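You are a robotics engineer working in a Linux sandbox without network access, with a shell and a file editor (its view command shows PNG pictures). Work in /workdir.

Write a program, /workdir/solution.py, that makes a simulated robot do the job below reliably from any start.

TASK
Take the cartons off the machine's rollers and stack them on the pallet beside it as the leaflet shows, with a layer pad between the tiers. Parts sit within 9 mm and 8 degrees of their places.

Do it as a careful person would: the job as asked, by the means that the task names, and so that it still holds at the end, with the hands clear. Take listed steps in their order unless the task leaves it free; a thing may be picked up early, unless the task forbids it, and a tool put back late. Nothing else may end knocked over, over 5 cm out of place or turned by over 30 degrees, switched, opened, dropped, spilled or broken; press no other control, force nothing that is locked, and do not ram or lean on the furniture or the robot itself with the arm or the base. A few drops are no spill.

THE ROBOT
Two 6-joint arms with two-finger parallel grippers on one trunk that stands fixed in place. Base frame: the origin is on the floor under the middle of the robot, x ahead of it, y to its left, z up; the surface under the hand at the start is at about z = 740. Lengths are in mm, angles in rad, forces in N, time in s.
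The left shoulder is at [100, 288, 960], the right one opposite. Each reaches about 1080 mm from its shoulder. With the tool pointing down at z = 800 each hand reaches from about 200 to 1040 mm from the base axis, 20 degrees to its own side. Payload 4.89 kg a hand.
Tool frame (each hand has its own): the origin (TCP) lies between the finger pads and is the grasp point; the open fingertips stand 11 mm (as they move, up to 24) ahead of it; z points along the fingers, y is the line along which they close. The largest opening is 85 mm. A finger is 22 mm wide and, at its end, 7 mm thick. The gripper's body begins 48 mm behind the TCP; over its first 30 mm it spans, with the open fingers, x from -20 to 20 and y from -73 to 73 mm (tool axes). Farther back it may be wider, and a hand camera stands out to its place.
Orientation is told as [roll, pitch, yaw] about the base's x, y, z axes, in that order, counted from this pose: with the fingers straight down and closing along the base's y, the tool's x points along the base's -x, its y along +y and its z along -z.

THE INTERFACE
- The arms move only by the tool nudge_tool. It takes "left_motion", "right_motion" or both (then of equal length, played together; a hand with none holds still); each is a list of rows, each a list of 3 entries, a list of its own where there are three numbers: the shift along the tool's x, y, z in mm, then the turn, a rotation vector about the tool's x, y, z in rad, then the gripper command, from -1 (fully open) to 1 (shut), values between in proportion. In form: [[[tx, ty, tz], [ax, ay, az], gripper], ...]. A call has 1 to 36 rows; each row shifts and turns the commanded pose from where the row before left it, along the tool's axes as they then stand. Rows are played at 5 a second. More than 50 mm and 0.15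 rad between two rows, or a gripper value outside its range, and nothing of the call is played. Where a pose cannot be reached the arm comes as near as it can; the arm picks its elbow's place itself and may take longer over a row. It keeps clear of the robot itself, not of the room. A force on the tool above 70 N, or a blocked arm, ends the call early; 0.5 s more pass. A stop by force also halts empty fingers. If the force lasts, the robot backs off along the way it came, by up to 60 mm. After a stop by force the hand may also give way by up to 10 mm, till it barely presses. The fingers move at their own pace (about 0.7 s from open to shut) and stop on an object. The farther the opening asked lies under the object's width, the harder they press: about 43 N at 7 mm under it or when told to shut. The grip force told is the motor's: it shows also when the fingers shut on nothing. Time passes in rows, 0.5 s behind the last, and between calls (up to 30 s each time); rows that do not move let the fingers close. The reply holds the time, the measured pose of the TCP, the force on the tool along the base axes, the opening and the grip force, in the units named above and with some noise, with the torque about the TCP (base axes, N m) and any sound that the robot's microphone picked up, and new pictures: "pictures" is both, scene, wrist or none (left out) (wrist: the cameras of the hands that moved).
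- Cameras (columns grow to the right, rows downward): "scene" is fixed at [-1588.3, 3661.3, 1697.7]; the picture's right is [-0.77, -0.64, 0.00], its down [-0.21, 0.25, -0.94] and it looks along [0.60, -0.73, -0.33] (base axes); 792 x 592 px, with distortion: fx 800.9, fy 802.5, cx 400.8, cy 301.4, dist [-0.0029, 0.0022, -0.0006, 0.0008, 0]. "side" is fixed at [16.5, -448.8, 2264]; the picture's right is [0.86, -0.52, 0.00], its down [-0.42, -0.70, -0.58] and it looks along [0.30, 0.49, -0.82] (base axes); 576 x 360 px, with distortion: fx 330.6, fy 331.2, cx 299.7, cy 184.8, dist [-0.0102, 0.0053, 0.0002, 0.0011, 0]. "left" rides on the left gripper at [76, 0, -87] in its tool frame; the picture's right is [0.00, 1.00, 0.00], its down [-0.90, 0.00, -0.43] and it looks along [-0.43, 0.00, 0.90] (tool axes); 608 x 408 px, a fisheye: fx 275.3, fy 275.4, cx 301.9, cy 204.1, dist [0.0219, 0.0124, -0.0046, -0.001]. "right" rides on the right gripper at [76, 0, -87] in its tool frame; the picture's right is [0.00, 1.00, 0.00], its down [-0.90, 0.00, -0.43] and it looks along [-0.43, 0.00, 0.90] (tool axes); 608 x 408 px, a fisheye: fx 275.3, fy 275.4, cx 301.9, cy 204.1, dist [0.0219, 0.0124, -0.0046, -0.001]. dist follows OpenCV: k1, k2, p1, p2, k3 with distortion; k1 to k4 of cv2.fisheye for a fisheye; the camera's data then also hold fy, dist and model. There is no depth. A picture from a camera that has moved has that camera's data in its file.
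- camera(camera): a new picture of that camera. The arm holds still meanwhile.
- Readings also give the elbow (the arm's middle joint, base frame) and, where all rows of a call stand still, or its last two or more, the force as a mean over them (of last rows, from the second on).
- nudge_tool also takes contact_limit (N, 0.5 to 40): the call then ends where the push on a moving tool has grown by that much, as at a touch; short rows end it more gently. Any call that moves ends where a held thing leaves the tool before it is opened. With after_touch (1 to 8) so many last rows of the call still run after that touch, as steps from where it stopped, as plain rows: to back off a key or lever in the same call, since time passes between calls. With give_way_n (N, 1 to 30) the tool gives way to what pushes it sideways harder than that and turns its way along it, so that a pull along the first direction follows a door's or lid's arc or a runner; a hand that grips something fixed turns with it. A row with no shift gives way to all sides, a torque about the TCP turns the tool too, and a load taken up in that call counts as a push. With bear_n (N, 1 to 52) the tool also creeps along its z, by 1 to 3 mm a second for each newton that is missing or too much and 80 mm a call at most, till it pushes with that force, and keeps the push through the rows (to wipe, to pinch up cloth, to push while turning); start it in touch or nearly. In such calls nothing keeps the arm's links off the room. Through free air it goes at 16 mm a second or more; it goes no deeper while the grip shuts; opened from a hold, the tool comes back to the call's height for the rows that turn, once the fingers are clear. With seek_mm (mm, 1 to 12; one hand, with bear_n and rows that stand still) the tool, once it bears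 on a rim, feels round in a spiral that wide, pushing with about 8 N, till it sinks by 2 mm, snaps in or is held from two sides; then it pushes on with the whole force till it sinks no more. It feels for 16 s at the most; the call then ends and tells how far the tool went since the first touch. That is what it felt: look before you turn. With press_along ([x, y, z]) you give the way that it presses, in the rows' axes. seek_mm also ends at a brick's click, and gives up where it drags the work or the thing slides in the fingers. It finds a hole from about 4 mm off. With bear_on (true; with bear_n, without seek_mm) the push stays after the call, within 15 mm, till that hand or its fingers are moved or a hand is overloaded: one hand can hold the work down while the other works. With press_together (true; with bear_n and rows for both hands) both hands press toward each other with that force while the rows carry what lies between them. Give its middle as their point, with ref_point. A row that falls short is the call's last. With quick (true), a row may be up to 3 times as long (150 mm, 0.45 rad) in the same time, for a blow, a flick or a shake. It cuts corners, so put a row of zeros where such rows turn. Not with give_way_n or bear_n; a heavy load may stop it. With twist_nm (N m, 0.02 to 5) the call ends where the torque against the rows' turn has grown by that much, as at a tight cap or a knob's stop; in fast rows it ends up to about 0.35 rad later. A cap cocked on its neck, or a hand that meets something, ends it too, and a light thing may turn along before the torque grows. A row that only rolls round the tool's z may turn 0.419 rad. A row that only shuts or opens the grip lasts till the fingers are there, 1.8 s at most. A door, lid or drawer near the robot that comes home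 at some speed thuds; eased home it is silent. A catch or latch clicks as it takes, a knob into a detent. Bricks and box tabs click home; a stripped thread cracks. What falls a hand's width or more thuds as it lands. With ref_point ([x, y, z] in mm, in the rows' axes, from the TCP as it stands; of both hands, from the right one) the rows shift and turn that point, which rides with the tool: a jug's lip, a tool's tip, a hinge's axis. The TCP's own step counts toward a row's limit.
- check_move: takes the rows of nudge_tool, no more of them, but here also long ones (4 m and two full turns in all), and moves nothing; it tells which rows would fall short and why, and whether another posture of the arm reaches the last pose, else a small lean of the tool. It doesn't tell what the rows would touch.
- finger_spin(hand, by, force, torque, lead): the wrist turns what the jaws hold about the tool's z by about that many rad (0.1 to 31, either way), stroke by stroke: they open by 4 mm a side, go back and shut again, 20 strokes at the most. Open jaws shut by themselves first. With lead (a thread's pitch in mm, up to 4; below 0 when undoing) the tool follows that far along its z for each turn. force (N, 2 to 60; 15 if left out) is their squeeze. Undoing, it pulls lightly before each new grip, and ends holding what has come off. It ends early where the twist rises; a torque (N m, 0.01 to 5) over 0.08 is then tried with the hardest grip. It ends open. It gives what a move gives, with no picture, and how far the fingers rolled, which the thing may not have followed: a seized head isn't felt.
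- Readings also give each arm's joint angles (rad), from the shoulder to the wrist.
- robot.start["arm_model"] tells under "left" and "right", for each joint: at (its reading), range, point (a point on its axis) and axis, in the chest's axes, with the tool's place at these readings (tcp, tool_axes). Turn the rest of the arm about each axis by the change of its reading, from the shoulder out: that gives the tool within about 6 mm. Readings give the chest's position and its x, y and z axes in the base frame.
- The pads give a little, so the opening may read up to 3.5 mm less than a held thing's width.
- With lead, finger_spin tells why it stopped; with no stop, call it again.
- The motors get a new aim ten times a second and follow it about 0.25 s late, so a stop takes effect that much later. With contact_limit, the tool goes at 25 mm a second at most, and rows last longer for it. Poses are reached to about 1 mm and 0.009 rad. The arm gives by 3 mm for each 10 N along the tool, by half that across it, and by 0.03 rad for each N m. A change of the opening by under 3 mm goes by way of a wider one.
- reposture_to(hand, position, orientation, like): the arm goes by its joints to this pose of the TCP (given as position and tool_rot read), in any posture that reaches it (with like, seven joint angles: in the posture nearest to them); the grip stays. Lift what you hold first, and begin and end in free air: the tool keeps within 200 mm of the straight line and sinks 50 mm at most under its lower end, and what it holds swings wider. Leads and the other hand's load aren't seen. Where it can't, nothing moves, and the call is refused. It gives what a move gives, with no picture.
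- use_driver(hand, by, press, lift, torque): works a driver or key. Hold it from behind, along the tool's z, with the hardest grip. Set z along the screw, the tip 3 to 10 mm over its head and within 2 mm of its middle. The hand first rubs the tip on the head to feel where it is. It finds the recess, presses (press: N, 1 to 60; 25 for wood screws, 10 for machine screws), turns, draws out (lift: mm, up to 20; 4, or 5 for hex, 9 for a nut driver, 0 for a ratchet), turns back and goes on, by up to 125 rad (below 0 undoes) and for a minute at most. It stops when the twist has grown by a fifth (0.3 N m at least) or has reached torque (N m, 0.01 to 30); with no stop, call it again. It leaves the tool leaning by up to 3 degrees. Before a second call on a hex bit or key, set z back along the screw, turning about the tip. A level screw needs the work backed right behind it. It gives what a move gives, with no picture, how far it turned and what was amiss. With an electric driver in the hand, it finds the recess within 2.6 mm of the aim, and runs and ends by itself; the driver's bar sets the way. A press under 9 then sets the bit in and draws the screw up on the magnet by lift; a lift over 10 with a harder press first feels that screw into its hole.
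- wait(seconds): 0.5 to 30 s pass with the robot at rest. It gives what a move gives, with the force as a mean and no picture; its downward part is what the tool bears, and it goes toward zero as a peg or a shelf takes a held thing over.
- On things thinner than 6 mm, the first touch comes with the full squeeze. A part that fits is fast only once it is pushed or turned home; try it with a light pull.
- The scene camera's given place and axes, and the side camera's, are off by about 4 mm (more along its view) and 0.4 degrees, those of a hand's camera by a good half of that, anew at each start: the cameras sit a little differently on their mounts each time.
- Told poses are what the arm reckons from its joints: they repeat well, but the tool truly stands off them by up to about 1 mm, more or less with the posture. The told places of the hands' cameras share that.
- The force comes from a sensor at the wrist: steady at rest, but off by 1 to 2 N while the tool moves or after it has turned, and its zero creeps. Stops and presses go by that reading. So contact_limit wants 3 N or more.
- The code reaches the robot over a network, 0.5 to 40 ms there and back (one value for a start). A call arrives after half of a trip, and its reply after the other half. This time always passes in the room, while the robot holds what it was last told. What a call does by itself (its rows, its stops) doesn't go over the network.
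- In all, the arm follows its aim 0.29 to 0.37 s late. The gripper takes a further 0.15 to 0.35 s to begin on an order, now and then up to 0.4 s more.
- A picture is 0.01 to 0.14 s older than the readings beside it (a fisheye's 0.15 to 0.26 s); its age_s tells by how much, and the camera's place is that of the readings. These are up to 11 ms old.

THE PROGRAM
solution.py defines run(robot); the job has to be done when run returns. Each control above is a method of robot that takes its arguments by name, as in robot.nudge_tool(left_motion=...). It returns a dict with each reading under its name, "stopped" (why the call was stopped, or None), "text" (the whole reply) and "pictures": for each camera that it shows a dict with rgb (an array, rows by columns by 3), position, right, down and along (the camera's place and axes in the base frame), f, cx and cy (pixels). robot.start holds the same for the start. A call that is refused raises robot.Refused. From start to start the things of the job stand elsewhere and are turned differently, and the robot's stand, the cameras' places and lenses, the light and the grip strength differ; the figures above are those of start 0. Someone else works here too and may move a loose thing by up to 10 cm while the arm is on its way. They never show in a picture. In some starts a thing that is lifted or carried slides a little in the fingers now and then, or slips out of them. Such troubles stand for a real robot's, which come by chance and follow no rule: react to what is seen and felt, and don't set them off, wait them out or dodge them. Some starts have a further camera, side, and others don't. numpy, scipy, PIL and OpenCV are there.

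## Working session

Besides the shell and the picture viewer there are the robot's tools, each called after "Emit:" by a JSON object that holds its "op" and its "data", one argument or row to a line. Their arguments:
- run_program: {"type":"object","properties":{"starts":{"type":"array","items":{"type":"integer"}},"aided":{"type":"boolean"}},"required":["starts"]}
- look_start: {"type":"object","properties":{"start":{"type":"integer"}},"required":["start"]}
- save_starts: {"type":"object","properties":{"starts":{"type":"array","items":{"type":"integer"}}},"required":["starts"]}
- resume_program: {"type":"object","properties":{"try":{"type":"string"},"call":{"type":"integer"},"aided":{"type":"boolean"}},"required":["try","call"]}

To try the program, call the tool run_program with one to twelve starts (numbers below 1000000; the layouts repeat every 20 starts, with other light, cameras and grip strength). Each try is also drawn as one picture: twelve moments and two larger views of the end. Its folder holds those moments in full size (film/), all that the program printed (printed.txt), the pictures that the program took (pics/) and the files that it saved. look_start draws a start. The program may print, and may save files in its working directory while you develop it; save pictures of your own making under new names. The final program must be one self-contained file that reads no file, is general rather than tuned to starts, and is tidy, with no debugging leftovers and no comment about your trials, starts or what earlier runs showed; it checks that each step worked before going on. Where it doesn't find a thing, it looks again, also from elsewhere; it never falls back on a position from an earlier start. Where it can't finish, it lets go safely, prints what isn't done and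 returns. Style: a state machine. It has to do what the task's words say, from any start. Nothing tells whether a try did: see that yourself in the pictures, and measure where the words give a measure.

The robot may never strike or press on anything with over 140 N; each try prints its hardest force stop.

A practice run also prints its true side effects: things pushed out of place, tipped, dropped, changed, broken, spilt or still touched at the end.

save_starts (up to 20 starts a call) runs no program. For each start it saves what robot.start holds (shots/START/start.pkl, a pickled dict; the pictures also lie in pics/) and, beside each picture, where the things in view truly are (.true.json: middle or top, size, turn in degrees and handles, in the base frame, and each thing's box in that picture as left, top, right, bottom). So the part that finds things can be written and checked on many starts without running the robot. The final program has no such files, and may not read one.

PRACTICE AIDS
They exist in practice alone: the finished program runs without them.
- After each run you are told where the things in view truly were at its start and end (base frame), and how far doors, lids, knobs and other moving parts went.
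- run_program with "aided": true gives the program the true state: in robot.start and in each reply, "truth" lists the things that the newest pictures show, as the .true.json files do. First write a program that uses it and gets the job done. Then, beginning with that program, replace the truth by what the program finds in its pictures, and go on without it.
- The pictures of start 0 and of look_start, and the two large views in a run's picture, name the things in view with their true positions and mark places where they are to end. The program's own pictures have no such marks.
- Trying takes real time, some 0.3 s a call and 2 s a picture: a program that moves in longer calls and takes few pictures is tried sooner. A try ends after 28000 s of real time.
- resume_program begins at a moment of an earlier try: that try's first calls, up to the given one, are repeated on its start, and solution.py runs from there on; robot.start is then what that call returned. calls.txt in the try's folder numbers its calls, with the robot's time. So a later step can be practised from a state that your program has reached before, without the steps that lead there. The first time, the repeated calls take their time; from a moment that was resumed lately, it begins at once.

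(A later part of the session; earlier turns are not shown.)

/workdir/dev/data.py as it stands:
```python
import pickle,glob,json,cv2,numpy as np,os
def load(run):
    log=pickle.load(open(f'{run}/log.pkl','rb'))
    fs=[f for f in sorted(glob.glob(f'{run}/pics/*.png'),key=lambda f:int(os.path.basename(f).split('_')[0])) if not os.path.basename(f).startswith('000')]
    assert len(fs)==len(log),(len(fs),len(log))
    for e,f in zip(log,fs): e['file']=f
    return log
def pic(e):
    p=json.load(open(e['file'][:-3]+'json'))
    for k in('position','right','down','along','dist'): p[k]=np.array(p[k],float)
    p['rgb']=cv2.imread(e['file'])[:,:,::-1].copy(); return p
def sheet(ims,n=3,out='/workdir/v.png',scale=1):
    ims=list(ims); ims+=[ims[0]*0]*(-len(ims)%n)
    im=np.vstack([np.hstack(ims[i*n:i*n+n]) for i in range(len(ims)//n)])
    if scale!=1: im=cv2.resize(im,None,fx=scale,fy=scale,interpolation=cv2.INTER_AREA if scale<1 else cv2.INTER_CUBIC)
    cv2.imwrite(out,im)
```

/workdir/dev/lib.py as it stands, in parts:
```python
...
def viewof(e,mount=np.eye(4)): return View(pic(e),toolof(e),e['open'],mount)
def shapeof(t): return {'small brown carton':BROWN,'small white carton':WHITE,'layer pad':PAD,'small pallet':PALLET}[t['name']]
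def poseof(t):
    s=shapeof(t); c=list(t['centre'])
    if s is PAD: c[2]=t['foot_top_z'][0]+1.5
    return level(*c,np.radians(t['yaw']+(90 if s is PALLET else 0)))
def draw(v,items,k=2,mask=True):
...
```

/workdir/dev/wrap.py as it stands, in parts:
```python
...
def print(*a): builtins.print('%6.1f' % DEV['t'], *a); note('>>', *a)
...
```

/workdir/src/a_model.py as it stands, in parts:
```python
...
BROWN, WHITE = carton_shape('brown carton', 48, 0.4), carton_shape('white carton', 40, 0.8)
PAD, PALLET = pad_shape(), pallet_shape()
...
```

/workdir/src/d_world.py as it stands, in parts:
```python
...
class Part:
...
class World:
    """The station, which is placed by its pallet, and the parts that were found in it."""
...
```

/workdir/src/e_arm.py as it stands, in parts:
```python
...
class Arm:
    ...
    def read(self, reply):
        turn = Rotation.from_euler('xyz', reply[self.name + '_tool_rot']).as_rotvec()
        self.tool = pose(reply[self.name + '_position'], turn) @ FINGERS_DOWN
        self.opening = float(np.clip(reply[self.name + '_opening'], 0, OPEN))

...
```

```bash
def tcentre(t):
    c = np.array(t['centre'], float)
    if tshape(t) is PAD and t['tilt'] < 3: c[2] = t['foot_top_z'][0] + 1.5
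    return c
def terr(shape, frame):
    ts = [t for t in DEV['truth'] or [] if tshape(t) is shape]
    if not ts: return ''
    t = min(ts, key=lambda t: np.linalg.norm(tcentre(t) - place(frame)))
    return 'err %s yaw %.1f tilt %.0f/%.0f' % (place(frame) - tcentre(t), np.degrees(wrap(yaw_of(frame) - np.radians(t['yaw']), shape.symmetry)), np.degrees(tilt_of(frame)), t['tilt'])
def desc(part):
    return '%s %s yaw %.0f tilt %.0f' % (part.shape.name[:5], DEV['job'].world.local(part.frame), np.degrees(yaw_of(part.frame)), np.degrees(tilt_of(part.frame)))
class Spy:
    def __init__(s, r): s.r = r; s.start = r.start; s.Refused = r.Refused
    def __getattr__(s, k):
        def f(**kw):
            r = getattr(s.r, k)(**kw); DEV['n'] += 1
            if 't' in r: DEV['t'] = r['t']
            if k == 'camera': DEV['truth'] = r.get('truth')
            if r.get('stopped') and 'as was asked' not in r['stopped']: note('STOPPED', r['stopped'])
            if k == 'check_move' and 'fall short' in r['text']: note('CHECK', r['text'][:200].replace('\n', ' '))
            for l in r.get('text', '').split('\n'):
                if 'heard' in l: note('SOUND', l[:100])
            return r
        return f
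def patch(cls, name):
    def deco(f):
        old = getattr(cls, name); setattr(cls, name, lambda s, *a, **k: f(old, s, *a, **k))
    return deco
@patch(Arm, 'look')
def _(old, s):
    v = old(s); j = DEV['job']; v.index = len(DEV['log'])
    DEV['log'].append(dict(tag=DEV['state'], hand=s.name, p=place(s.tool), R=s.tool[:3, :3], open=s.opening, truth=DEV['truth'], t=DEV['t'], call=DEV['n'], mount=s.mount,
        pallet=j.pallet, white=j.world and j.world.white_below, parts=[(p.shape.name, p.frame, p.lost) for p in j.world.parts] if j.world else [],
        held=(j.world.parts.index(j.plan.part), j.plan.hold) if s.holding else None))
    return v
@patch(World, 'follow')
def _(old, s, part, views):
    b = part.frame; r = old(s, part, views)
    if r is not None: note('  follow', [v.index for v in views], r, desc(part), 'moved %.1f' % part.error(b), 'cl %.2f/%.0f' % s.fit(part.shape, views, part).clarity(part.frame), terr(part.shape, part.frame))
    return r
@patch(World, 'search')
def _(old, s, shape, views, *a):
    r = old(s, shape, views, *a)
    note('  search', [v.index for v in views], shape.name, r and ('%.1f' % r[0], desc(Part(shape, r[1])), 'cl %.2f/%.0f' % s.fit(shape, views).clarity(r[1]), terr(shape, r[1])))
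    return r
@patch(Job, 'measure_hold')
def _(old, s):
    r = old(s); p = s.plan
    note('  hold', len(DEV['log']) - 1, r and round(r, 1), place(p.hold), 'pitch %.1f' % np.degrees(np.arcsin(p.hold[2, 0])), terr(p.part.shape, p.part.frame))
    return r
for st in State:
    if st is State.DONE: continue
    @patch(Job, st.name.lower())
    def _(old, s, st=st):
        DEV['state'] = st.name; note(st.name, 'call', DEV['n'], 'cpu %.0f' % (time.process_time() - DEV['t0']))
        if 'HOOK' in globals():
            r = HOOK(s, st)
            if r: return r
        r = old(s)
        if st is State.SURVEY: note('  mounts', *[(place(a.mount), 1000 * turn_between(np.eye(4), a.mount)) for a in (s.left, s.right)], 'pallet', place(s.pallet), '%.2f' % np.degrees(yaw_of(s.pallet)))
        if r is State.APPROACH:
            p = s.plan; note('  plan', p.arm.name, desc(p.part), 'hold', place(p.hold), 'open', p.opening, 'lean %.2f %.2f yaw %.2f %.2f' % (lean_of(p.pick), lean_of(p.put), yaw_of(p.pick), yaw_of(p.put)), '->', desc(Part(p.part.shape, p.target)))
        if st is State.SET_DOWN: note('  dz %.1f' % (s.arm.tool[2, 3] - s.plan.put[2, 3]))
        if r is State.DONE or st is State.SEARCH: pickle.dump(DEV['log'], open('log.pkl', 'wb'))
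        return r
def run(robot):
    DEV['job'] = Job(Spy(robot))
    try: DEV['job'].run()
    except Exception: note(traceback.format_exc()); raise
    finally: pickle.dump(DEV['log'], open('log.pkl', 'wb'))
E
cat > dev/build.py <<'E'
import glob,sys
s=''.join(open(f).read() for f in sorted(glob.glob('/workdir/src/[a-z]_*.py')))
for x in sys.argv[1:]: s+=open(f'/workdir/dev/{x}.py').read()
open('/workdir/solution.py','w').write(s); compile(s,'s','exec'); print(s.count('\n'),'lines')
E
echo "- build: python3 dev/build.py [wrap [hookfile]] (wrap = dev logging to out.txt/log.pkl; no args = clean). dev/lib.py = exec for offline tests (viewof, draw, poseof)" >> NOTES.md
python3 dev/build.py wrap
cat > /tmp/t.py <<'E'
exec(open('/workdir/dev/lib.py').read())
import pickle,json
np.set_printoptions(precision=1,suppress=True,linewidth=150)
class FR:
    Refused=ValueError
    def __init__(s,st): s.start=st
    def check_move(s,**k): return {'text':'ok'}
for s in (0,4,9,19,14):
    st=pickle.load(open(f'shots/{s}/start.pkl','rb'))
    T={(t['name'],tuple(t['centre'])):t for c in('left','right','scene') for t in json.load(open(f'shots/{s}/pics/000_{c}.true.json'))['things'] if 'leaf' not in t['name']}.values()
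    J=Job(FR(st)); W=J.world=World(poseof([t for t in T if 'pallet' in t['name']][0])); W.parts=[Part(shapeof(t),poseof(t)) for t in T if 'pallet' not in t['name']]
    print(s,len(W.parts))
    for k in range(40):
        t0=time.time(); r=J.choose()
        if r is State.CHECK_LAYER: continue
        if r is not State.APPROACH: print(r,J.trouble); break
        p=J.plan
        if s in(0,4): print(' ',p.arm.name,p.part.shape.name[:5],W.local(p.part.frame),'hold',place(p.hold),p.opening,'lean %.2f %.2f yaw %.2f %.2f'%(lean_of(p.pick),lean_of(p.put),yaw_of(p.pick),yaw_of(p.put)),W.local(p.target),'%.1fs'%(time.time()-t0))
        p.part.frame=p.target
E
python3 /tmp/t.py
```

```text
1532 lines
0 14
  left brown [-138.  214.  816.] hold [ 0.  0. 10.] 68.0 lean 0.00 0.00 yaw -0.00 -1.57 [ 57. -27. 802.] 0.0s
  left brown [ 98. 214. 816.] hold [ 0.  0. 10.] 68.0 lean 0.00 0.00 yaw 0.02 0.00 [-27. -57. 802.] 0.0s
  left brown [-139.  306.  816.] hold [ 0.  0. 10.] 68.0 lean 0.00 0.00 yaw 0.03 -1.57 [-57.  27. 802.] 0.0s
  left brown [-20. 298. 816.] hold [-10.   0.  10.] 68.0 lean 0.00 0.00 yaw -0.00 -0.00 [ 27.  57. 802.] 0.1s
  right pad [-139.  -247.   741.5] hold [ 0. -0. 28.] 50.0 lean 0.00 0.00 yaw -0.37 -0.00 [  0.    0.  827.5] 0.0s
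  left brown [-138.  382.  816.] hold [ 0.  0. 10.] 68.0 lean 0.00 0.00 yaw 0.02 -1.57 [-57. -27. 853.] 0.0s
  left brown [-20. 382. 816.] hold [ 0. -0. 10.] 68.0 lean 0.00 0.00 yaw 0.02 0.00 [ 27. -57. 853.] 0.0s
  left brown [-20. 466. 816.] hold [ 0.  0. 10.] 68.0 lean 0.00 0.00 yaw 0.02 -1.57 [ 57.  27. 853.] 0.0s
  left brown [ 98. 466. 816.] hold [10.  0. 10.] 68.0 lean 0.00 0.00 yaw 0.02 0.00 [-27.  57. 853.] 0.1s
  right pad [ 102.  -258.   741.5] hold [ 0.  0. 28.] 50.0 lean 0.00 0.00 yaw -0.00 -0.00 [  0.    0.  878.5] 0.0s
  left white [-20. 214. 812.] hold [ 0.  0. 10.] 68.0 lean 0.00 0.00 yaw 0.02 -1.57 [ 57. -27. 900.] 0.0s
  left white [ 98. 298. 812.] hold [ 0.  0. 10.] 68.0 lean 0.00 0.00 yaw -0.02 -0.00 [-27. -57. 900.] 0.0s
  left white [ 98. 382. 812.] hold [ 0.  0. 10.] 68.0 lean 0.00 0.00 yaw -0.00 -1.57 [-57.  27. 900.] 0.0s
  left white [-138.  466.  812.] hold [-10.   0.  10.] 68.0 lean 0.00 0.00 yaw 0.02 0.00 [ 27.  57. 900.] 0.1s
State.FINISH None
4 14
  left brown [-138.  214.  816.] hold [ 0.  0. 10.] 68.0 lean 0.30 0.30 yaw -0.00 -1.57 [ 57. -27. 802.] 0.0s
  left brown [ 98. 214. 816.] hold [ 0.  0. 10.] 68.0 lean 0.00 0.00 yaw 0.02 0.00 [-27. -57. 802.] 0.0s
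  left brown [-138.  298.  816.] hold [ 0.  0. 10.] 68.0 lean 0.00 0.00 yaw 0.02 -1.57 [-57.  27. 802.] 0.0s
  left brown [-20. 298. 816.] hold [-10.   0.  10.] 68.0 lean 0.00 0.00 yaw -0.00 -0.00 [ 27.  57. 802.] 0.1s
  right pad [ 133.  -245.   741.5] hold [ 0.  0. 28.] 50.0 lean 0.00 0.00 yaw -0.00 -0.00 [  0.    0.  827.5] 0.0s
  left brown [-138.  382.  816.] hold [ 0.  0. 10.] 68.0 lean 0.00 0.00 yaw 0.02 -1.57 [-57. -27. 853.] 0.0s
  left brown [-20. 382. 816.] hold [ 0.  0. 10.] 68.0 lean 0.30 0.30 yaw 0.02 0.00 [ 27. -57. 853.] 0.0s
  left brown [-20. 466. 816.] hold [ 0.  0. 10.] 68.0 lean 0.15 0.15 yaw 0.02 -1.57 [ 57.  27. 853.] 0.1s
  left brown [ 98. 466. 816.] hold [10. -0. 10.] 68.0 lean 0.00 0.00 yaw 0.02 0.00 [-27.  57. 853.] 0.2s
  right pad [ -85.  -295.   741.5] hold [ 0.  0. 28.] 50.0 lean 0.00 0.00 yaw -0.03 -0.00 [  0.    0.  878.5] 0.1s
  left white [-20. 214. 812.] hold [ 0.  0. 10.] 68.0 lean 0.45 0.45 yaw 0.02 -1.57 [ 57. -27. 900.] 0.0s
  left white [ 98. 298. 812.] hold [ 0.  0. 10.] 68.0 lean 0.15 0.15 yaw -0.02 0.00 [-27. -57. 900.] 0.0s
  left white [ 98. 382. 812.] hold [ 0.  0. 10.] 68.0 lean 0.00 0.00 yaw -0.00 -1.57 [-57.  27. 900.] 0.0s
  left white [-138.  466.  812.] hold [-10.   0.  10.] 68.0 lean 0.00 0.00 yaw 0.02 0.00 [ 27.  57. 900.] 0.1s
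State.FINISH None
9 14
State.FINISH None
19 14
State.FINISH None
14 14
State.FINISH None
```

Emit:
{"op": "run_program", "data": {
  "starts": [100,104,105,109],
  "aided": true
}}

```text
start 100: the program ran to its end; ended at 878 s after 506 calls; force stops 0; side effects: none; picture: runs/011_start100/film.png
truly, at the start (base frame, mm): small brown carton middle [547.0, 182.0, 816.0], turned 0.0 degrees; small brown carton middle [783.0, 182.0, 816.0], turned 1.0 degrees; small brown carton middle [665.0, 434.0, 816.0], turned 1.0 degrees; small brown carton middle [547.0, 350.0, 816.0], turned 1.0 degrees; layer pad middle [546.0, -279.0, 751.0], turned 159.0 degrees; small brown carton middle [783.0, 434.0, 816.0], turned 1.0 degrees; small brown carton middle [665.0, 350.0, 816.0], turned 1.0 degrees; small brown carton middle [546.0, 274.0, 816.0], turned 2.0 degrees; small brown carton middle [665.0, 266.0, 816.0], turned 0.0 degrees; layer pad middle [787.0, -290.0, 751.0], turned -90.0 degrees; small white carton middle [547.0, 434.0, 812.0], turned 1.0 degrees; small white carton middle [665.0, 182.0, 812.0], turned 1.0 degrees; small white carton middle [783.0, 350.0, 812.0], turned 0.0 degrees; small white carton middle [783.0, 266.0, 812.0], turned -1.0 degrees; small pallet middle [685.0, -32.0, 759.0], turned -90.0 degrees
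truly, at the end (base frame, mm): small brown carton middle [742.0, -58.0, 802.0], turned -90.0 degrees; small brown carton middle [658.0, -90.0, 802.0], turned 0.0 degrees; small brown carton middle [665.0, 434.0, 816.0], turned 1.0 degrees; small brown carton middle [547.0, 350.0, 816.0], turned 1.0 degrees; layer pad middle [692.0, -31.0, 837.0], turned 180.0 degrees; small brown carton middle [783.0, 434.0, 816.0], turned 1.0 degrees; small brown carton middle [665.0, 350.0, 816.0], turned 1.0 degrees; small brown carton middle [628.0, -4.0, 802.0], turned -90.0 degrees; small brown carton middle [711.0, 25.0, 802.0], turned 0.0 degrees; layer pad middle [787.0, -290.0, 751.0], turned -90.0 degrees; small white carton middle [547.0, 434.0, 812.0], turned 1.0 degrees; small white carton middle [665.0, 182.0, 812.0], turned 1.0 degrees; small white carton middle [783.0, 350.0, 812.0], turned 0.0 degrees; small white carton middle [783.0, 266.0, 812.0], turned -1.0 degrees
 160.4 The brown carton has slid in the fingers.
 189.3 The brown carton has slid in the fingers.
 191.6 The brown carton has slid in the fingers.
 194.0 The brown carton has slid in the fingers.
 196.3 The brown carton has slid in the fingers.
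 198.7 The brown carton has slid in the fingers.
 200.9 The brown carton has slid in the fingers.
 293.7 The pad has slid in the fingers.
 312.3 The pad does not sit in the fingers as planned.
 856.4 The left arm stopped: the hand did not get to its aim
 857.2 The left arm stopped: the hand did not get to its aim
 858.0 The left arm stopped: the hand did not get to its aim
 858.9 The left arm stopped: the hand did not get to its aim
 859.7 The left arm stopped: the hand did not get to its aim
 860.6 The left arm stopped: the hand did not get to its aim
 861.4 The left arm stopped: the hand did not get to its aim
 862.3 The left arm stopped: the hand did not get to its aim
 863.1 The left arm stopped: the hand did not get to its aim
 863.9 The left arm stopped: the hand did not get to its aim
 864.8 The left arm stopped: the hand did not get to its aim
 865.7 The left arm stopped: the hand did not get to its aim
 866.6 The left arm stopped: the hand did not get to its aim
 867.4 The left arm stopped: the hand did not get to its aim
 868.3 The left arm stopped: the hand did not get to its aim
 869.1 The left arm stopped: the hand did not get to its aim
 870.0 The left arm stopped: the hand did not get to its aim
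 870.8 The left arm stopped: the hand did not get to its aim
 871.6 The left arm stopped: the hand did not get to its aim
 872.5 The left arm stopped: the hand did not get to its aim
 873.3 The left arm stopped: the hand did not get to its aim
 878.3 Not done, because it took too many attempts: only 0 of the 12 cartons and 2 pads are in their places.

start 104: the program ran to its end; ended at 1409 s after 857 calls; force stops 0; side effects: none; picture: runs/011_start104/film.png
truly, at the start (base frame, mm): small brown carton middle [597.0, 82.0, 816.0], turned 0.0 degrees; small brown carton middle [833.0, 82.0, 816.0], turned 1.0 degrees; small brown carton middle [715.0, 334.0, 816.0], turned 1.0 degrees; small brown carton middle [597.0, 250.0, 816.0], turned 1.0 degrees; layer pad middle [650.0, -427.0, 751.0], turned -92.0 degrees; small brown carton middle [833.0, 334.0, 816.0], turned 1.0 degrees; small brown carton middle [715.0, 250.0, 816.0], turned 1.0 degrees; small brown carton middle [597.0, 166.0, 816.0], turned 1.0 degrees; small brown carton middle [715.0, 166.0, 816.0], turned 0.0 degrees; layer pad middle [868.0, -377.0, 751.0], turned 90.0 degrees; small white carton middle [597.0, 334.0, 812.0], turned 1.0 degrees; small white carton middle [715.0, 82.0, 812.0], turned 1.0 degrees; small white carton middle [833.0, 250.0, 812.0], turned 0.0 degrees; small white carton middle [833.0, 166.0, 812.0], turned -1.0 degrees; small pallet middle [735.0, -132.0, 759.0], turned -90.0 degrees
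truly, at the end (base frame, mm): small brown carton middle [792.0, -157.0, 802.0], turned -90.0 degrees; small brown carton middle [812.0, 478.0, 764.0], turned 0.0 degrees; small brown carton middle [715.0, 334.0, 816.0], turned 1.0 degrees; small brown carton middle [596.0, 261.0, 816.0], turned 2.0 degrees; layer pad middle [650.0, -427.0, 751.0], turned -92.0 degrees; small brown carton middle [833.0, 334.0, 816.0], turned 1.0 degrees; small brown carton middle [715.0, 250.0, 816.0], turned 1.0 degrees; small brown carton middle [708.0, -189.0, 802.0], turned 0.0 degrees; small brown carton middle [678.0, -104.0, 802.0], turned -90.0 degrees; layer pad middle [868.0, -377.0, 751.0], turned 90.0 degrees; small white carton middle [597.0, 334.0, 812.0], turned 1.0 degrees; small white carton middle [715.0, 82.0, 812.0], turned 1.0 degrees; small white carton middle [833.0, 250.0, 812.0], turned 0.0 degrees; small white carton middle [833.0, 166.0, 812.0], turned -1.0 degrees
 187.3 The brown carton does not sit in the fingers as planned.
 223.0 The brown carton does not sit in the fingers as planned.
 259.9 The brown carton does not sit in the fingers as planned.
 296.0 The brown carton does not sit in the fingers as planned.
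 332.4 The brown carton does not sit in the fingers as planned.
 393.2 The brown carton does not sit in the fingers as planned.
 431.9 The brown carton does not sit in the fingers as planned.
 468.5 The brown carton does not sit in the fingers as planned.
 506.3 The brown carton does not sit in the fingers as planned.
 542.9 The brown carton does not sit in the fingers as planned.
 579.5 The brown carton does not sit in the fingers as planned.
 641.4 The brown carton does not sit in the fingers as planned.
 678.0 The brown carton does not sit in the fingers as planned.
 715.2 The brown carton does not sit in the fingers as planned.
 757.8 The brown carton has slid in the fingers.
 811.3 The brown carton does not sit in the fingers as planned.
 844.3 The fingers touched something on the way to the brown carton.
 908.6 The brown carton does not sit in the fingers as planned.
 948.4 The brown carton does not sit in the fingers as planned.
 988.6 The brown carton does not sit in the fingers as planned.
1024.5 The brown carton does not sit in the fingers as planned.
1064.8 The brown carton does not sit in the fingers as planned.
1102.9 The brown carton does not sit in the fingers as planned.
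1141.8 The brown carton does not sit in the fingers as planned.
1179.4 The brown carton does not sit in the fingers as planned.
1216.8 The brown carton does not sit in the fingers as planned.
1254.0 The brown carton does not sit in the fingers as planned.
1290.5 The brown carton does not sit in the fingers as planned.
1328.0 The brown carton does not sit in the fingers as planned.
1365.5 The brown carton does not sit in the fingers as planned.
1402.8 The brown carton does not sit in the fingers as planned.
1408.8 Not done, because it took too many attempts: only 3 of the 12 cartons and 2 pads are in their places.

start 105: the program ran to its end; ended at 684 s after 552 calls; force stops 0; side effects: none; picture: runs/011_start105/film.png
truly, at the start (base frame, mm): small brown carton middle [497.0, 82.0, 816.0], turned 0.0 degrees; small brown carton middle [733.0, 82.0, 816.0], turned 1.0 degrees; small brown carton middle [615.0, 334.0, 816.0], turned 1.0 degrees; small brown carton middle [497.0, 250.0, 816.0], turned 1.0 degrees; layer pad middle [530.0, -368.0, 751.0], turned 9.0 degrees; small brown carton middle [733.0, 334.0, 816.0], turned 1.0 degrees; small brown carton middle [615.0, 250.0, 816.0], turned 1.0 degrees; small brown carton middle [497.0, 166.0, 816.0], turned 1.0 degrees; small brown carton middle [615.0, 166.0, 816.0], turned 0.0 degrees; layer pad middle [741.0, -355.0, 751.0], turned 85.0 degrees; small white carton middle [497.0, 334.0, 812.0], turned 1.0 degrees; small white carton middle [615.0, 82.0, 812.0], turned 1.0 degrees; small white carton middle [733.0, 250.0, 812.0], turned 0.0 degrees; small white carton middle [733.0, 166.0, 812.0], turned -1.0 degrees; small pallet middle [635.0, -132.0, 759.0], turned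 -90.0 degrees
truly, at the end (base frame, mm): small brown carton middle [692.0, -158.0, 802.0], turned -90.0 degrees; small brown carton middle [608.0, -190.0, 802.0], turned 0.0 degrees; small brown carton middle [692.0, -104.0, 853.0], turned -90.0 degrees; small brown carton middle [578.0, -158.0, 853.0], turned 90.0 degrees; layer pad middle [635.0, -131.0, 837.0], turned 1.0 degrees; small brown carton middle [608.0, -75.0, 853.0], turned 0.0 degrees; small brown carton middle [663.0, -189.0, 853.0], turned 0.0 degrees; small brown carton middle [578.0, -104.0, 802.0], turned -90.0 degrees; small brown carton middle [661.0, -75.0, 802.0], turned 0.0 degrees; layer pad middle [635.0, -130.0, 888.0], turned 90.0 degrees; small white carton middle [660.0, -76.0, 900.0], turned 0.0 degrees; small white carton middle [692.0, -158.0, 900.0], turned 91.0 degrees; small white carton middle [578.0, -104.0, 900.0], turned -90.0 degrees; small white carton middle [607.0, -188.0, 900.0], turned 0.0 degrees
 176.6 The brown carton does not sit in the fingers as planned.
 340.7 The pad has slid in the fingers.
 343.3 The pad has slid in the fingers.
 345.8 The pad has slid in the fingers.
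 348.1 The pad has slid in the fingers.
 350.4 The pad has slid in the fingers.
 353.0 The pad has slid in the fingers.
 683.8 The stack is built.

start 109: the program ran to its end; ended at 856 s after 455 calls; force stops 0; side effects: none; picture: runs/011_start109/film.png
truly, at the start (base frame, mm): small brown carton middle [547.0, 82.0, 816.0], turned 0.0 degrees; small brown carton middle [783.0, 82.0, 816.0], turned 1.0 degrees; small brown carton middle [665.0, 334.0, 816.0], turned 1.0 degrees; small brown carton middle [545.0, 264.0, 816.0], turned 2.0 degrees; layer pad middle [569.0, -408.0, 751.0], turned -91.0 degrees; small brown carton middle [783.0, 334.0, 816.0], turned 1.0 degrees; small brown carton middle [665.0, 250.0, 816.0], turned 1.0 degrees; small brown carton middle [546.0, 162.0, 816.0], turned -1.0 degrees; small brown carton middle [665.0, 166.0, 816.0], turned 0.0 degrees; layer pad middle [783.0, -384.0, 751.0], turned 83.0 degrees; small white carton middle [547.0, 334.0, 812.0], turned 1.0 degrees; small white carton middle [665.0, 82.0, 812.0], turned 1.0 degrees; small white carton middle [783.0, 250.0, 812.0], turned 0.0 degrees; small white carton middle [783.0, 166.0, 812.0], turned -1.0 degrees; small pallet middle [685.0, -132.0, 759.0], turned -90.0 degrees
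truly, at the end (base frame, mm): small brown carton middle [751.0, 81.0, 864.0], turned -90.0 degrees; small brown carton middle [783.0, 81.0, 816.0], turned 1.0 degrees; small brown carton middle [665.0, 334.0, 816.0], turned 1.0 degrees; small brown carton middle [545.0, 264.0, 816.0], turned 2.0 degrees; layer pad middle [569.0, -408.0, 751.0], turned -91.0 degrees; small brown carton middle [783.0, 334.0, 816.0], turned 1.0 degrees; small brown carton middle [665.0, 250.0, 816.0], turned 1.0 degrees; small brown carton middle [546.0, 162.0, 816.0], turned -1.0 degrees; small brown carton middle [665.0, 166.0, 816.0], turned 0.0 degrees; layer pad middle [783.0, -384.0, 751.0], turned 83.0 degrees; small white carton middle [547.0, 334.0, 812.0], turned 1.0 degrees; small white carton middle [665.0, 82.0, 812.0], turned 1.0 degrees; small white carton middle [783.0, 250.0, 812.0], turned 0.0 degrees; small white carton middle [783.0, 166.0, 812.0], turned -1.0 degrees
 147.7 The brown carton has slid in the fingers.
 422.3 The fingers did not close on the brown carton.
 856.0 Not done, because a brown carton was not found: only 0 of the 12 cartons and 2 pads are in their places.
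```

```bash
cd /workdir; cut -c1-170 runs/011_start100/out.txt | awk 'NR<=3 || (NR>=30 && NR<=72)'; echo ...; grep -E "hold |>>|plan|SEARCH|search|False" runs/011_start100/out.txt | cut -c1-190 | sed -n 8,50p
```

```text
   0.0 FIND_PALLET call 0 cpu 0
   1.7 SURVEY call 1 cpu 2
  58.0   follow [4, 5] True pad [ 101.3 -259.6  741.4] yaw 180 tilt 0 moved 0.0 cl 0.56/34 err [-0.4 -0.4 -0.1] yaw -0.4 tilt 0/0
  91.1   follow [10, 11, 12, 13, 14, 15, 16] True brown [-18.8 382.2 814.8] yaw -179 tilt 0 moved 0.2 cl 0.51/158 err [-0.9  1.  -1.2] yaw 0.4 tilt 0/0
  91.1   follow [10, 11, 12, 13, 14, 15, 16] True brown [-18.6 297.7 814.8] yaw -180 tilt 0 moved 0.3 cl 0.50/158 err [-0.4  0.5 -1.2] yaw 0.1 tilt 0/0
  91.1   follow [10, 11, 12, 13, 14, 15, 16] True brown [-138.2  306.1  814.8] yaw -178 tilt 0 moved 0.9 cl 0.49/85 err [-1.1  0.4 -1.2] yaw 0.1 tilt 0/0
  91.1   mounts (array([-3. ,  1.3,  3.6]), array([-0.5,  2. ,  1.9])) (array([-0.2,  3.5, -3.4]), array([-2.1,  1.8,  0. ])) pallet [684.3 -31.2 759. ] 0.22
  91.1 CHOOSE call 53 cpu 26
  91.1 SEARCH call 53 cpu 26
 119.2   follow [17, 18, 19, 20] True brown [ 99.2 466.6 814.8] yaw -179 tilt 0 moved 0.4 cl 0.50/59 err [-1.3  1.8 -1.2] yaw 0.3 tilt 0/0
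 119.2   follow [17, 18, 19, 20] True brown [-18.8 466.6 814.8] yaw -178 tilt 0 moved 0.5 cl 0.57/89 err [-1.3  1.4 -1.2] yaw 0.6 tilt 0/0
 119.2   follow [17, 18, 19, 20] True brown [ 99.1 213.4 814.8] yaw 1 tilt 0 moved 0.6 cl 0.54/65 err [-0.4  0.6 -1.2] yaw 0.5 tilt 0/0
 119.2   follow [17, 18, 19, 20] True brown [-137.   212.9  814.8] yaw 1 tilt 0 moved 1.0 cl 0.56/64 err [-0.5 -0.8 -1.2] yaw 0.7 tilt 0/0
 119.2   follow [17, 18, 19, 20] True brown [-136.8  381.9  814.8] yaw -179 tilt 0 moved 0.6 cl 0.54/77 err [-0.9  0.2 -1.2] yaw 0.4 tilt 0/0
 119.2   follow [17, 18, 19, 20] True brown [-18.9 382.  814.8] yaw -178 tilt 0 moved 0.4 cl 0.58/101 err [-1.   0.8 -1.2] yaw 0.7 tilt 0/0
 119.2   follow [17, 18, 19, 20] True brown [-18.9 297.7 814.8] yaw -180 tilt 0 moved 0.4 cl 0.53/104 err [-0.7  0.5 -1.2] yaw 0.3 tilt 0/0
 119.2   follow [17, 18, 19, 20] True brown [-137.9  305.8  814.8] yaw -178 tilt 0 moved 0.6 cl 0.53/77 err [-0.7  0.1 -1.2] yaw 0.4 tilt 0/0
 119.2   search [17, 18, 19, 20] white carton ('50.9', 'white [ 98.9 381.9 812.1] yaw 180 tilt 0', 'cl 0.67/112', 'err [-1.2  1.1  0.1] yaw -0.2 tilt 0/0')
 119.2   search [17, 18, 19, 20] white carton ('49.7', 'white [ 98.6 298.  812.2] yaw -1 tilt 0', 'cl 0.66/113', 'err [-1.2  1.2  0.2] yaw -0.1 tilt 0/0')
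 119.2   search [17, 18, 19, 20] white carton ('34.8', 'white [-18.6 213.4 811. ] yaw 1 tilt 0', 'cl 0.62/96', 'err [-0.1  0.2 -1. ] yaw -0.1 tilt 0/0')
 119.2   search [17, 18, 19, 20] white carton ('24.1', 'white [-137.   466.5  811. ] yaw -179 tilt 0', 'cl 0.62/63', 'err [-1.5  0.8 -1. ] yaw 0.4 tilt 0/0')
 119.2 CHOOSE call 65 cpu 49
 119.2   plan left brown [-137.   212.9  814.8] yaw 1 tilt 0 hold [ 0.  0. 10.] open 68.0 lean 0.00 0.00 yaw 0.01 -1.57 -> brown [ 57. -27. 802.] yaw -90 tilt 0
 119.2 APPROACH call 66 cpu 49
 148.9   follow [21] True brown [-137.1  214.9  814.8] yaw 0 tilt 0 moved 2.0 cl 0.70/23 err [-0.6  1.2 -1.2] yaw 0.2 tilt 0/0
 148.9 GRASP call 69 cpu 50
 155.4   hold 22 2.0 [-0.9  0.4 11.7] pitch -0.3 err [-0.1  0.8 -2.1] yaw 0.1 tilt 0/0
 155.4 CARRY call 74 cpu 50
 160.4   hold 23 3.9 [-0.3  0.4 15.5] pitch 0.7 err [ 0.  -0.3 -1.3] yaw 0.5 tilt 1/0
 160.4 >> The brown carton has slid in the fingers.
 160.4 CARRY call 77 cpu 50
 162.9   hold 24 1.2 [-0.6  0.3 15.7] pitch -0.5 err [-0.5  0.1 -2.5] yaw -0.1 tilt 1/1
 167.1   hold 25 0.6 [-0.7  0.2 15.9] pitch -0.0 err [-0.1  0.2 -2.4] yaw 0.4 tilt 1/1
 167.1 SET_DOWN call 83 cpu 50
 169.3   dz -2.2
 169.3 RELEASE call 84 cpu 50
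 172.0 INSPECT call 86 cpu 50
 173.1   follow [26] True brown [ 57.5 -26.3 802. ] yaw -90 tilt 0 moved 0.9 cl 0.52/23 err [-0.1  0.8 -0. ] yaw 0.3 tilt 0/0
 173.1 CHOOSE call 88 cpu 50
 173.1   plan left brown [ 99.1 213.4 814.8] yaw 1 tilt 0 hold [ 0.  0. 10.] open 68.0 lean 0.00 0.00 yaw 0.03 0.00 -> brown [-27. -57. 802.] yaw 0 tilt 0
 173.1 APPROACH call 89 cpu 51
 177.9   follow [27] True brown [ 99.2 213.6 814.8] yaw 1 tilt 0 moved 0.2 cl 0.70/23 err [-0.3  0.8 -1.2] yaw 0.3 tilt 0/0
 177.9 GRASP call 92 cpu 51
 184.3   hold 28 2.1 [ 0.3  0.8 10.6] pitch -1.8 err [-0.5  1.2 -1.8] yaw 0.0 tilt 2/0
 184.3 CARRY call 97 cpu 51
 189.3   hold 29 5.7 [-0.1  0.4  8.8] pitch 3.8 err [-0.2 -0.1 -0.4] yaw -0.1 tilt 5/2
...
  91.1   follow [10, 11, 12, 13, 14, 15, 16] False brown [-18.4 214.7 814.8] yaw -179 tilt 0 moved 0.0 cl 0.28/162 err [  0.  -82.6  -1.2] yaw 1.2 tilt 0/0
  91.1   follow [10, 11, 12, 13, 14, 15, 16] False brown [-165.5  460.   814.8] yaw 1 tilt 0 moved 0.0 cl 0.28/74 err [-30.   78.2  -1.2] yaw 0.4 tilt 0/0
  91.1   follow [10, 11, 12, 13, 14, 15, 16] False brown [-140.1  493.3  814.8] yaw 0 tilt 0 moved 0.0 cl 0.27/94 err [ -4.6 111.6  -1.2] yaw -0.7 tilt 0/0
  91.1   follow [10, 11, 12, 13, 14, 15, 16] False brown [136.  357.6 952.8] yaw 22 tilt 0 moved 0.0 cl 0.28/47 err [  36.  -107.1  136.8] yaw 20.7 tilt 0/0
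  91.1   follow [10, 11, 12, 13, 14, 15, 16] False brown [137.3 189.9 952.8] yaw 60 tilt 0 moved 0.0 cl 0.30/35 err [ 37.9 -22.7 136.8] yaw 59.4 tilt 0/0
  91.1 SEARCH call 53 cpu 26
 119.2   search [17, 18, 19, 20] white carton ('50.9', 'white [ 98.9 381.9 812.1] yaw 180 tilt 0', 'cl 0.67/112', 'err [-1.2  1.1  0.1] yaw -0.2 tilt 0/0')
 119.2   search [17, 18, 19, 20] white carton ('49.7', 'white [ 98.6 298.  812.2] yaw -1 tilt 0', 'cl 0.66/113', 'err [-1.2  1.2  0.2] yaw -0.1 tilt 0/0')
 119.2   search [17, 18, 19, 20] white carton ('34.8', 'white [-18.6 213.4 811. ] yaw 1 tilt 0', 'cl 0.62/96', 'err [-0.1  0.2 -1. ] yaw -0.1 tilt 0/0')
 119.2   search [17, 18, 19, 20] white carton ('24.1', 'white [-137.   466.5  811. ] yaw -179 tilt 0', 'cl 0.62/63', 'err [-1.5  0.8 -1. ] yaw 0.4 tilt 0/0')
 119.2   plan left brown [-137.   212.9  814.8] yaw 1 tilt 0 hold [ 0.  0. 10.] open 68.0 lean 0.00 0.00 yaw 0.01 -1.57 -> brown [ 57. -27. 802.] yaw -90 tilt 0
 155.4   hold 22 2.0 [-0.9  0.4 11.7] pitch -0.3 err [-0.1  0.8 -2.1] yaw 0.1 tilt 0/0
 160.4   hold 23 3.9 [-0.3  0.4 15.5] pitch 0.7 err [ 0.  -0.3 -1.3] yaw 0.5 tilt 1/0
 160.4 >> The brown carton has slid in the fingers.
 162.9   hold 24 1.2 [-0.6  0.3 15.7] pitch -0.5 err [-0.5  0.1 -2.5] yaw -0.1 tilt 1/1
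 167.1   hold 25 0.6 [-0.7  0.2 15.9] pitch -0.0 err [-0.1  0.2 -2.4] yaw 0.4 tilt 1/1
 173.1   plan left brown [ 99.1 213.4 814.8] yaw 1 tilt 0 hold [ 0.  0. 10.] open 68.0 lean 0.00 0.00 yaw 0.03 0.00 -> brown [-27. -57. 802.] yaw 0 tilt 0
 184.3   hold 28 2.1 [ 0.3  0.8 10.6] pitch -1.8 err [-0.5  1.2 -1.8] yaw 0.0 tilt 2/0
 189.3   hold 29 5.7 [-0.1  0.4  8.8] pitch 3.8 err [-0.2 -0.1 -0.4] yaw -0.1 tilt 5/2
 189.3 >> The brown carton has slid in the fingers.
 191.6   hold 30 4.3 [-0.3  0.6 11.7] pitch 0.5 err [-0.  -0.4 -2.9] yaw -0.1 tilt 3/4
 191.6 >> The brown carton has slid in the fingers.
 194.0   hold 31 6.3 [-0.1  0.5  7. ] pitch 4.9 err [-0.1  0.2  1.8] yaw 0.3 tilt 4/1
 194.0 >> The brown carton has slid in the fingers.
 196.3   hold 32 5.6 [-0.1  0.8 10.8] pitch 0.6 err [ 0.2 -0.4 -2.5] yaw 0.4 tilt 4/5
 196.3 >> The brown carton has slid in the fingers.
 198.7   hold 33 6.6 [-0.1  0.3  6.5] pitch 5.7 err [-0.4  0.4  1.8] yaw 0.2 tilt 5/1
 198.7 >> The brown carton has slid in the fingers.
 200.9   hold 34 7.1 [-0.3  0.5 11.4] pitch 0.5 err [-0.3 -0.9 -2.8] yaw -0.1 tilt 5/6
 200.9 >> The brown carton has slid in the fingers.
 207.2   hold 35 0.8 [-0.2  1.  11.4] pitch -0.2 err [ 0.6  1.7 -2.2] yaw -0.2 tilt 6/6
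 214.8   plan left brown [-137.9  305.8  814.8] yaw -178 tilt 0 hold [ 0.  0. 10.] open 68.0 lean 0.00 0.00 yaw 0.04 -1.57 -> brown [-57.  27. 802.] yaw 90 tilt 0
 225.9   hold 38 1.0 [ 0.   0.6 10.5] pitch -0.2 err [-0.3  0.5 -1.7] yaw 0.5 tilt 0/0
 231.1   hold 39 1.0 [ 0.3  0.  10.8] pitch -0.9 err [-0.5 -0.1 -2.2] yaw 0.2 tilt 1/1
 234.8   hold 40 0.8 [ 0.1  0.3 11.2] pitch -0.5 err [-0.1  0.2 -2.8] yaw 0.2 tilt 0/1
 242.6   plan left brown [-18.9 297.7 814.8] yaw -180 tilt 0 hold [-10.   0.  10.] open 68.0 lean 0.00 0.00 yaw 0.00 0.00 -> brown [ 27.  57. 802.] yaw -180 tilt 0
 254.1   hold 43 5.7 [-11.6   0.6  15.4] pitch -0.9 err [ 1.1  1.3 -6.5] yaw 0.2 tilt 1/0
 259.2   hold 44 1.4 [-10.7   0.8  15.4] pitch -0.0 err [ 0.1 -1.2 -6.8] yaw 0.4 tilt 1/1
 265.0   hold 45 1.9 [-10.5   0.9  14.2] pitch -1.4 err [ 0.9  2.  -5. ] yaw 0.0 tilt 1/1
 276.9   plan left pad [-139.4 -247.3  741.4] yaw 69 tilt 0 hold [ 0.  0. 28.] open 50.0 lean 0.00 0.00 yaw -0.37 0.00 -> pad [  0.    0.  827.5] yaw 90 tilt 0
 289.5   hold 49 1.2 [-0.4  0.9 27.5] pitch -0.3 err [ 0.4  1.5 -0. ] yaw 0.4 tilt 0/0
 293.7   hold 50 4.9 [ 4.4  1.1 27.4] pitch 0.1 err [-5.6  2.1  0.6] yaw 0.4 tilt 0/0
 293.7 >> The pad has slid in the fingers.
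```

```bash
cd /workdir && grep -hE "CHECK |STOPPED|SOUND" runs/011_*/out.txt | cut -c1-220 | head -8; cat >> dev/lib.py <<'E'
SH={s.name:s for s in (BROWN,WHITE,PAD)}
def V(L,i):
    v=viewof(L[i],L[i]['mount']); v.index=i; return v
def worldof(e):
    W=World(e['pallet']); W.white_below=e['white']
    for n,f,l in e['parts']:
        W.parts.append(Part(SH[n],f)); W.parts[-1].lost=l
    return W
def near(e,shape,p):
    return min([t for t in e['truth'] if t['name']!='leaflet' and shapeof(t) is shape],key=lambda t:np.linalg.norm(np.array(t['centre'])-p))
np.set_printoptions(precision=1,suppress=True,linewidth=170)
E
cat > /tmp/t.py <<'E'
exec(open('/workdir/dev/lib.py').read())
ims=[]
for r,ii in (('100',(28,31,43,50)),('104',(22,27))):
  L=load('runs/011_start'+r)
  for i in ii:
    e=L[i]
    if not e['held']: print(i,e['tag']); continue
    v=V(L,i); s=SH[e['parts'][e['held'][0]][0]]; t=near(e,s,e['p'])
    ims.append(draw(v,[(s,poseof(t))],1))
sheet(ims,3)
E
python3 /tmp/t.py; grep -E "hold |mounts" runs/011_start104/out.txt | head -12 | cut -c1-200
```

```text
 276.9 CHECK right hand would fall short: row 3, 4 (row 3: the arm would meet the other arm; short by 69.0 mm and 0.07 rad; no clear posture reaches the last pose from here; it does with the tool turned by [0.367,
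 276.9 CHECK right hand would fall short: row 5, 6 (row 5: the arm would meet the other arm; short by 69.0 mm and 0.244 rad; no clear posture reaches the last pose from here; it does with the tool turned by [0.367
 276.9 CHECK right hand would fall short: row 5, 6 (row 5: the arm would meet the other arm; short by 69.0 mm and 0.401 rad; no clear posture reaches the last pose from here; it does with the tool turned by [0.0, 
 276.9 CHECK right hand would fall short: row 7, 8 (row 7: the arm would meet the other arm; short by 69.0 mm and 0.401 rad; no clear posture reaches the last pose from here; it does with the tool turned by [0.367
 276.9 CHECK right hand would fall short: row 4, 5 (row 4: the arm would meet the other arm; short by 69.0 mm and 0.244 rad; no clear posture reaches the last pose from here; it does with the tool turned by [0.367
 276.9 CHECK right hand would fall short: row 4, 5 (row 4: the arm would meet the other arm; short by 69.0 mm and 0.07 rad; no clear posture reaches the last pose from here; it does with the tool turned by [0.0, -
 276.9 CHECK right hand would fall short: row 3, 4 (row 3: the arm would meet the other arm; short by 69.0 mm and 0.07 rad; no clear posture reaches the last pose from here; it does with the tool turned by [-0.367
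 276.9 CHECK right hand would fall short: row 7, 8 (row 7: the arm would meet the other arm; short by 68.0 mm and 0.576 rad; no clear posture reaches the last pose from here; it does with the tool turned by [0.367
  91.8   mounts (array([ 0.9, -1.4,  0.9]), array([ 1.4,  0.7, -6.4])) (array([-0. ,  0.9,  2.9]), array([-4.3,  0.1, -0.2])) pallet [ 735.8 -131.4  759. ] 0.30
 118.8   plan left brown [-136.2  214.1  814.8] yaw -0 tilt 0 hold [ 0.  0. 10.] open 68.0 lean 0.30 0.30 yaw -0.01 -1.57 -> brown [ 57. -27. 802.] yaw -90 tilt 0
 160.8   hold 22 1.1 [-0.2  0.7  9.8] pitch 16.4 err [ 2.2  0.3 -1.4] yaw 0.5 tilt 1/0
 165.8   hold 23 1.6 [0.9 0.4 9.1] pitch 17.2 err [ 1.2 -1.  -0.6] yaw 0.1 tilt 1/0
 169.8   hold 24 0.6 [0.6 0.4 9.5] pitch 17.0 err [ 0.7 -2.1 -0.6] yaw 0.2 tilt 1/1
 175.7   plan left brown [ 99.5 213.  814.8] yaw 1 tilt 0 hold [ 0.  0. 10.] open 68.0 lean 0.00 0.00 yaw 0.02 0.01 -> brown [-27. -57. 802.] yaw 0 tilt 0
 187.3   hold 27 42.5 [38.9  0.9 12.9] pitch 17.4 err [-37.   -0.7  -4.8] yaw -0.1 tilt 17/0
 206.6   plan left brown [ 98.4 215.2 816.9] yaw 2 tilt 0 hold [ 0.  0. 10.] open 68.0 lean 0.00 0.00 yaw 0.03 0.01 -> brown [-27. -57. 802.] yaw 0 tilt 0
 223.0   hold 33 47.9 [32.   0.6 26.7] pitch 32.6 err [-31.3  -0.8 -15.3] yaw -0.2 tilt 33/0
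 243.0   plan left brown [ 97.9 215.4 817.1] yaw 2 tilt 0 hold [ 0. -0. 10.] open 68.0 lean 0.01 0.00 yaw 0.03 0.01 -> brown [-27. -57. 802.] yaw 0 tilt 0
 259.9   hold 39 39.3 [19.8  0.1 28.9] pitch 29.1 err [-19.8  -0.5 -18.1] yaw -0.3 tilt 29/0
 279.2   plan left brown [ 97.5 215.7 817.2] yaw 2 tilt 0 hold [-0.  0. 10.] open 68.0 lean 0.00 0.01 yaw 0.04 0.01 -> brown [-27. -57. 802.] yaw 0 tilt 0
```

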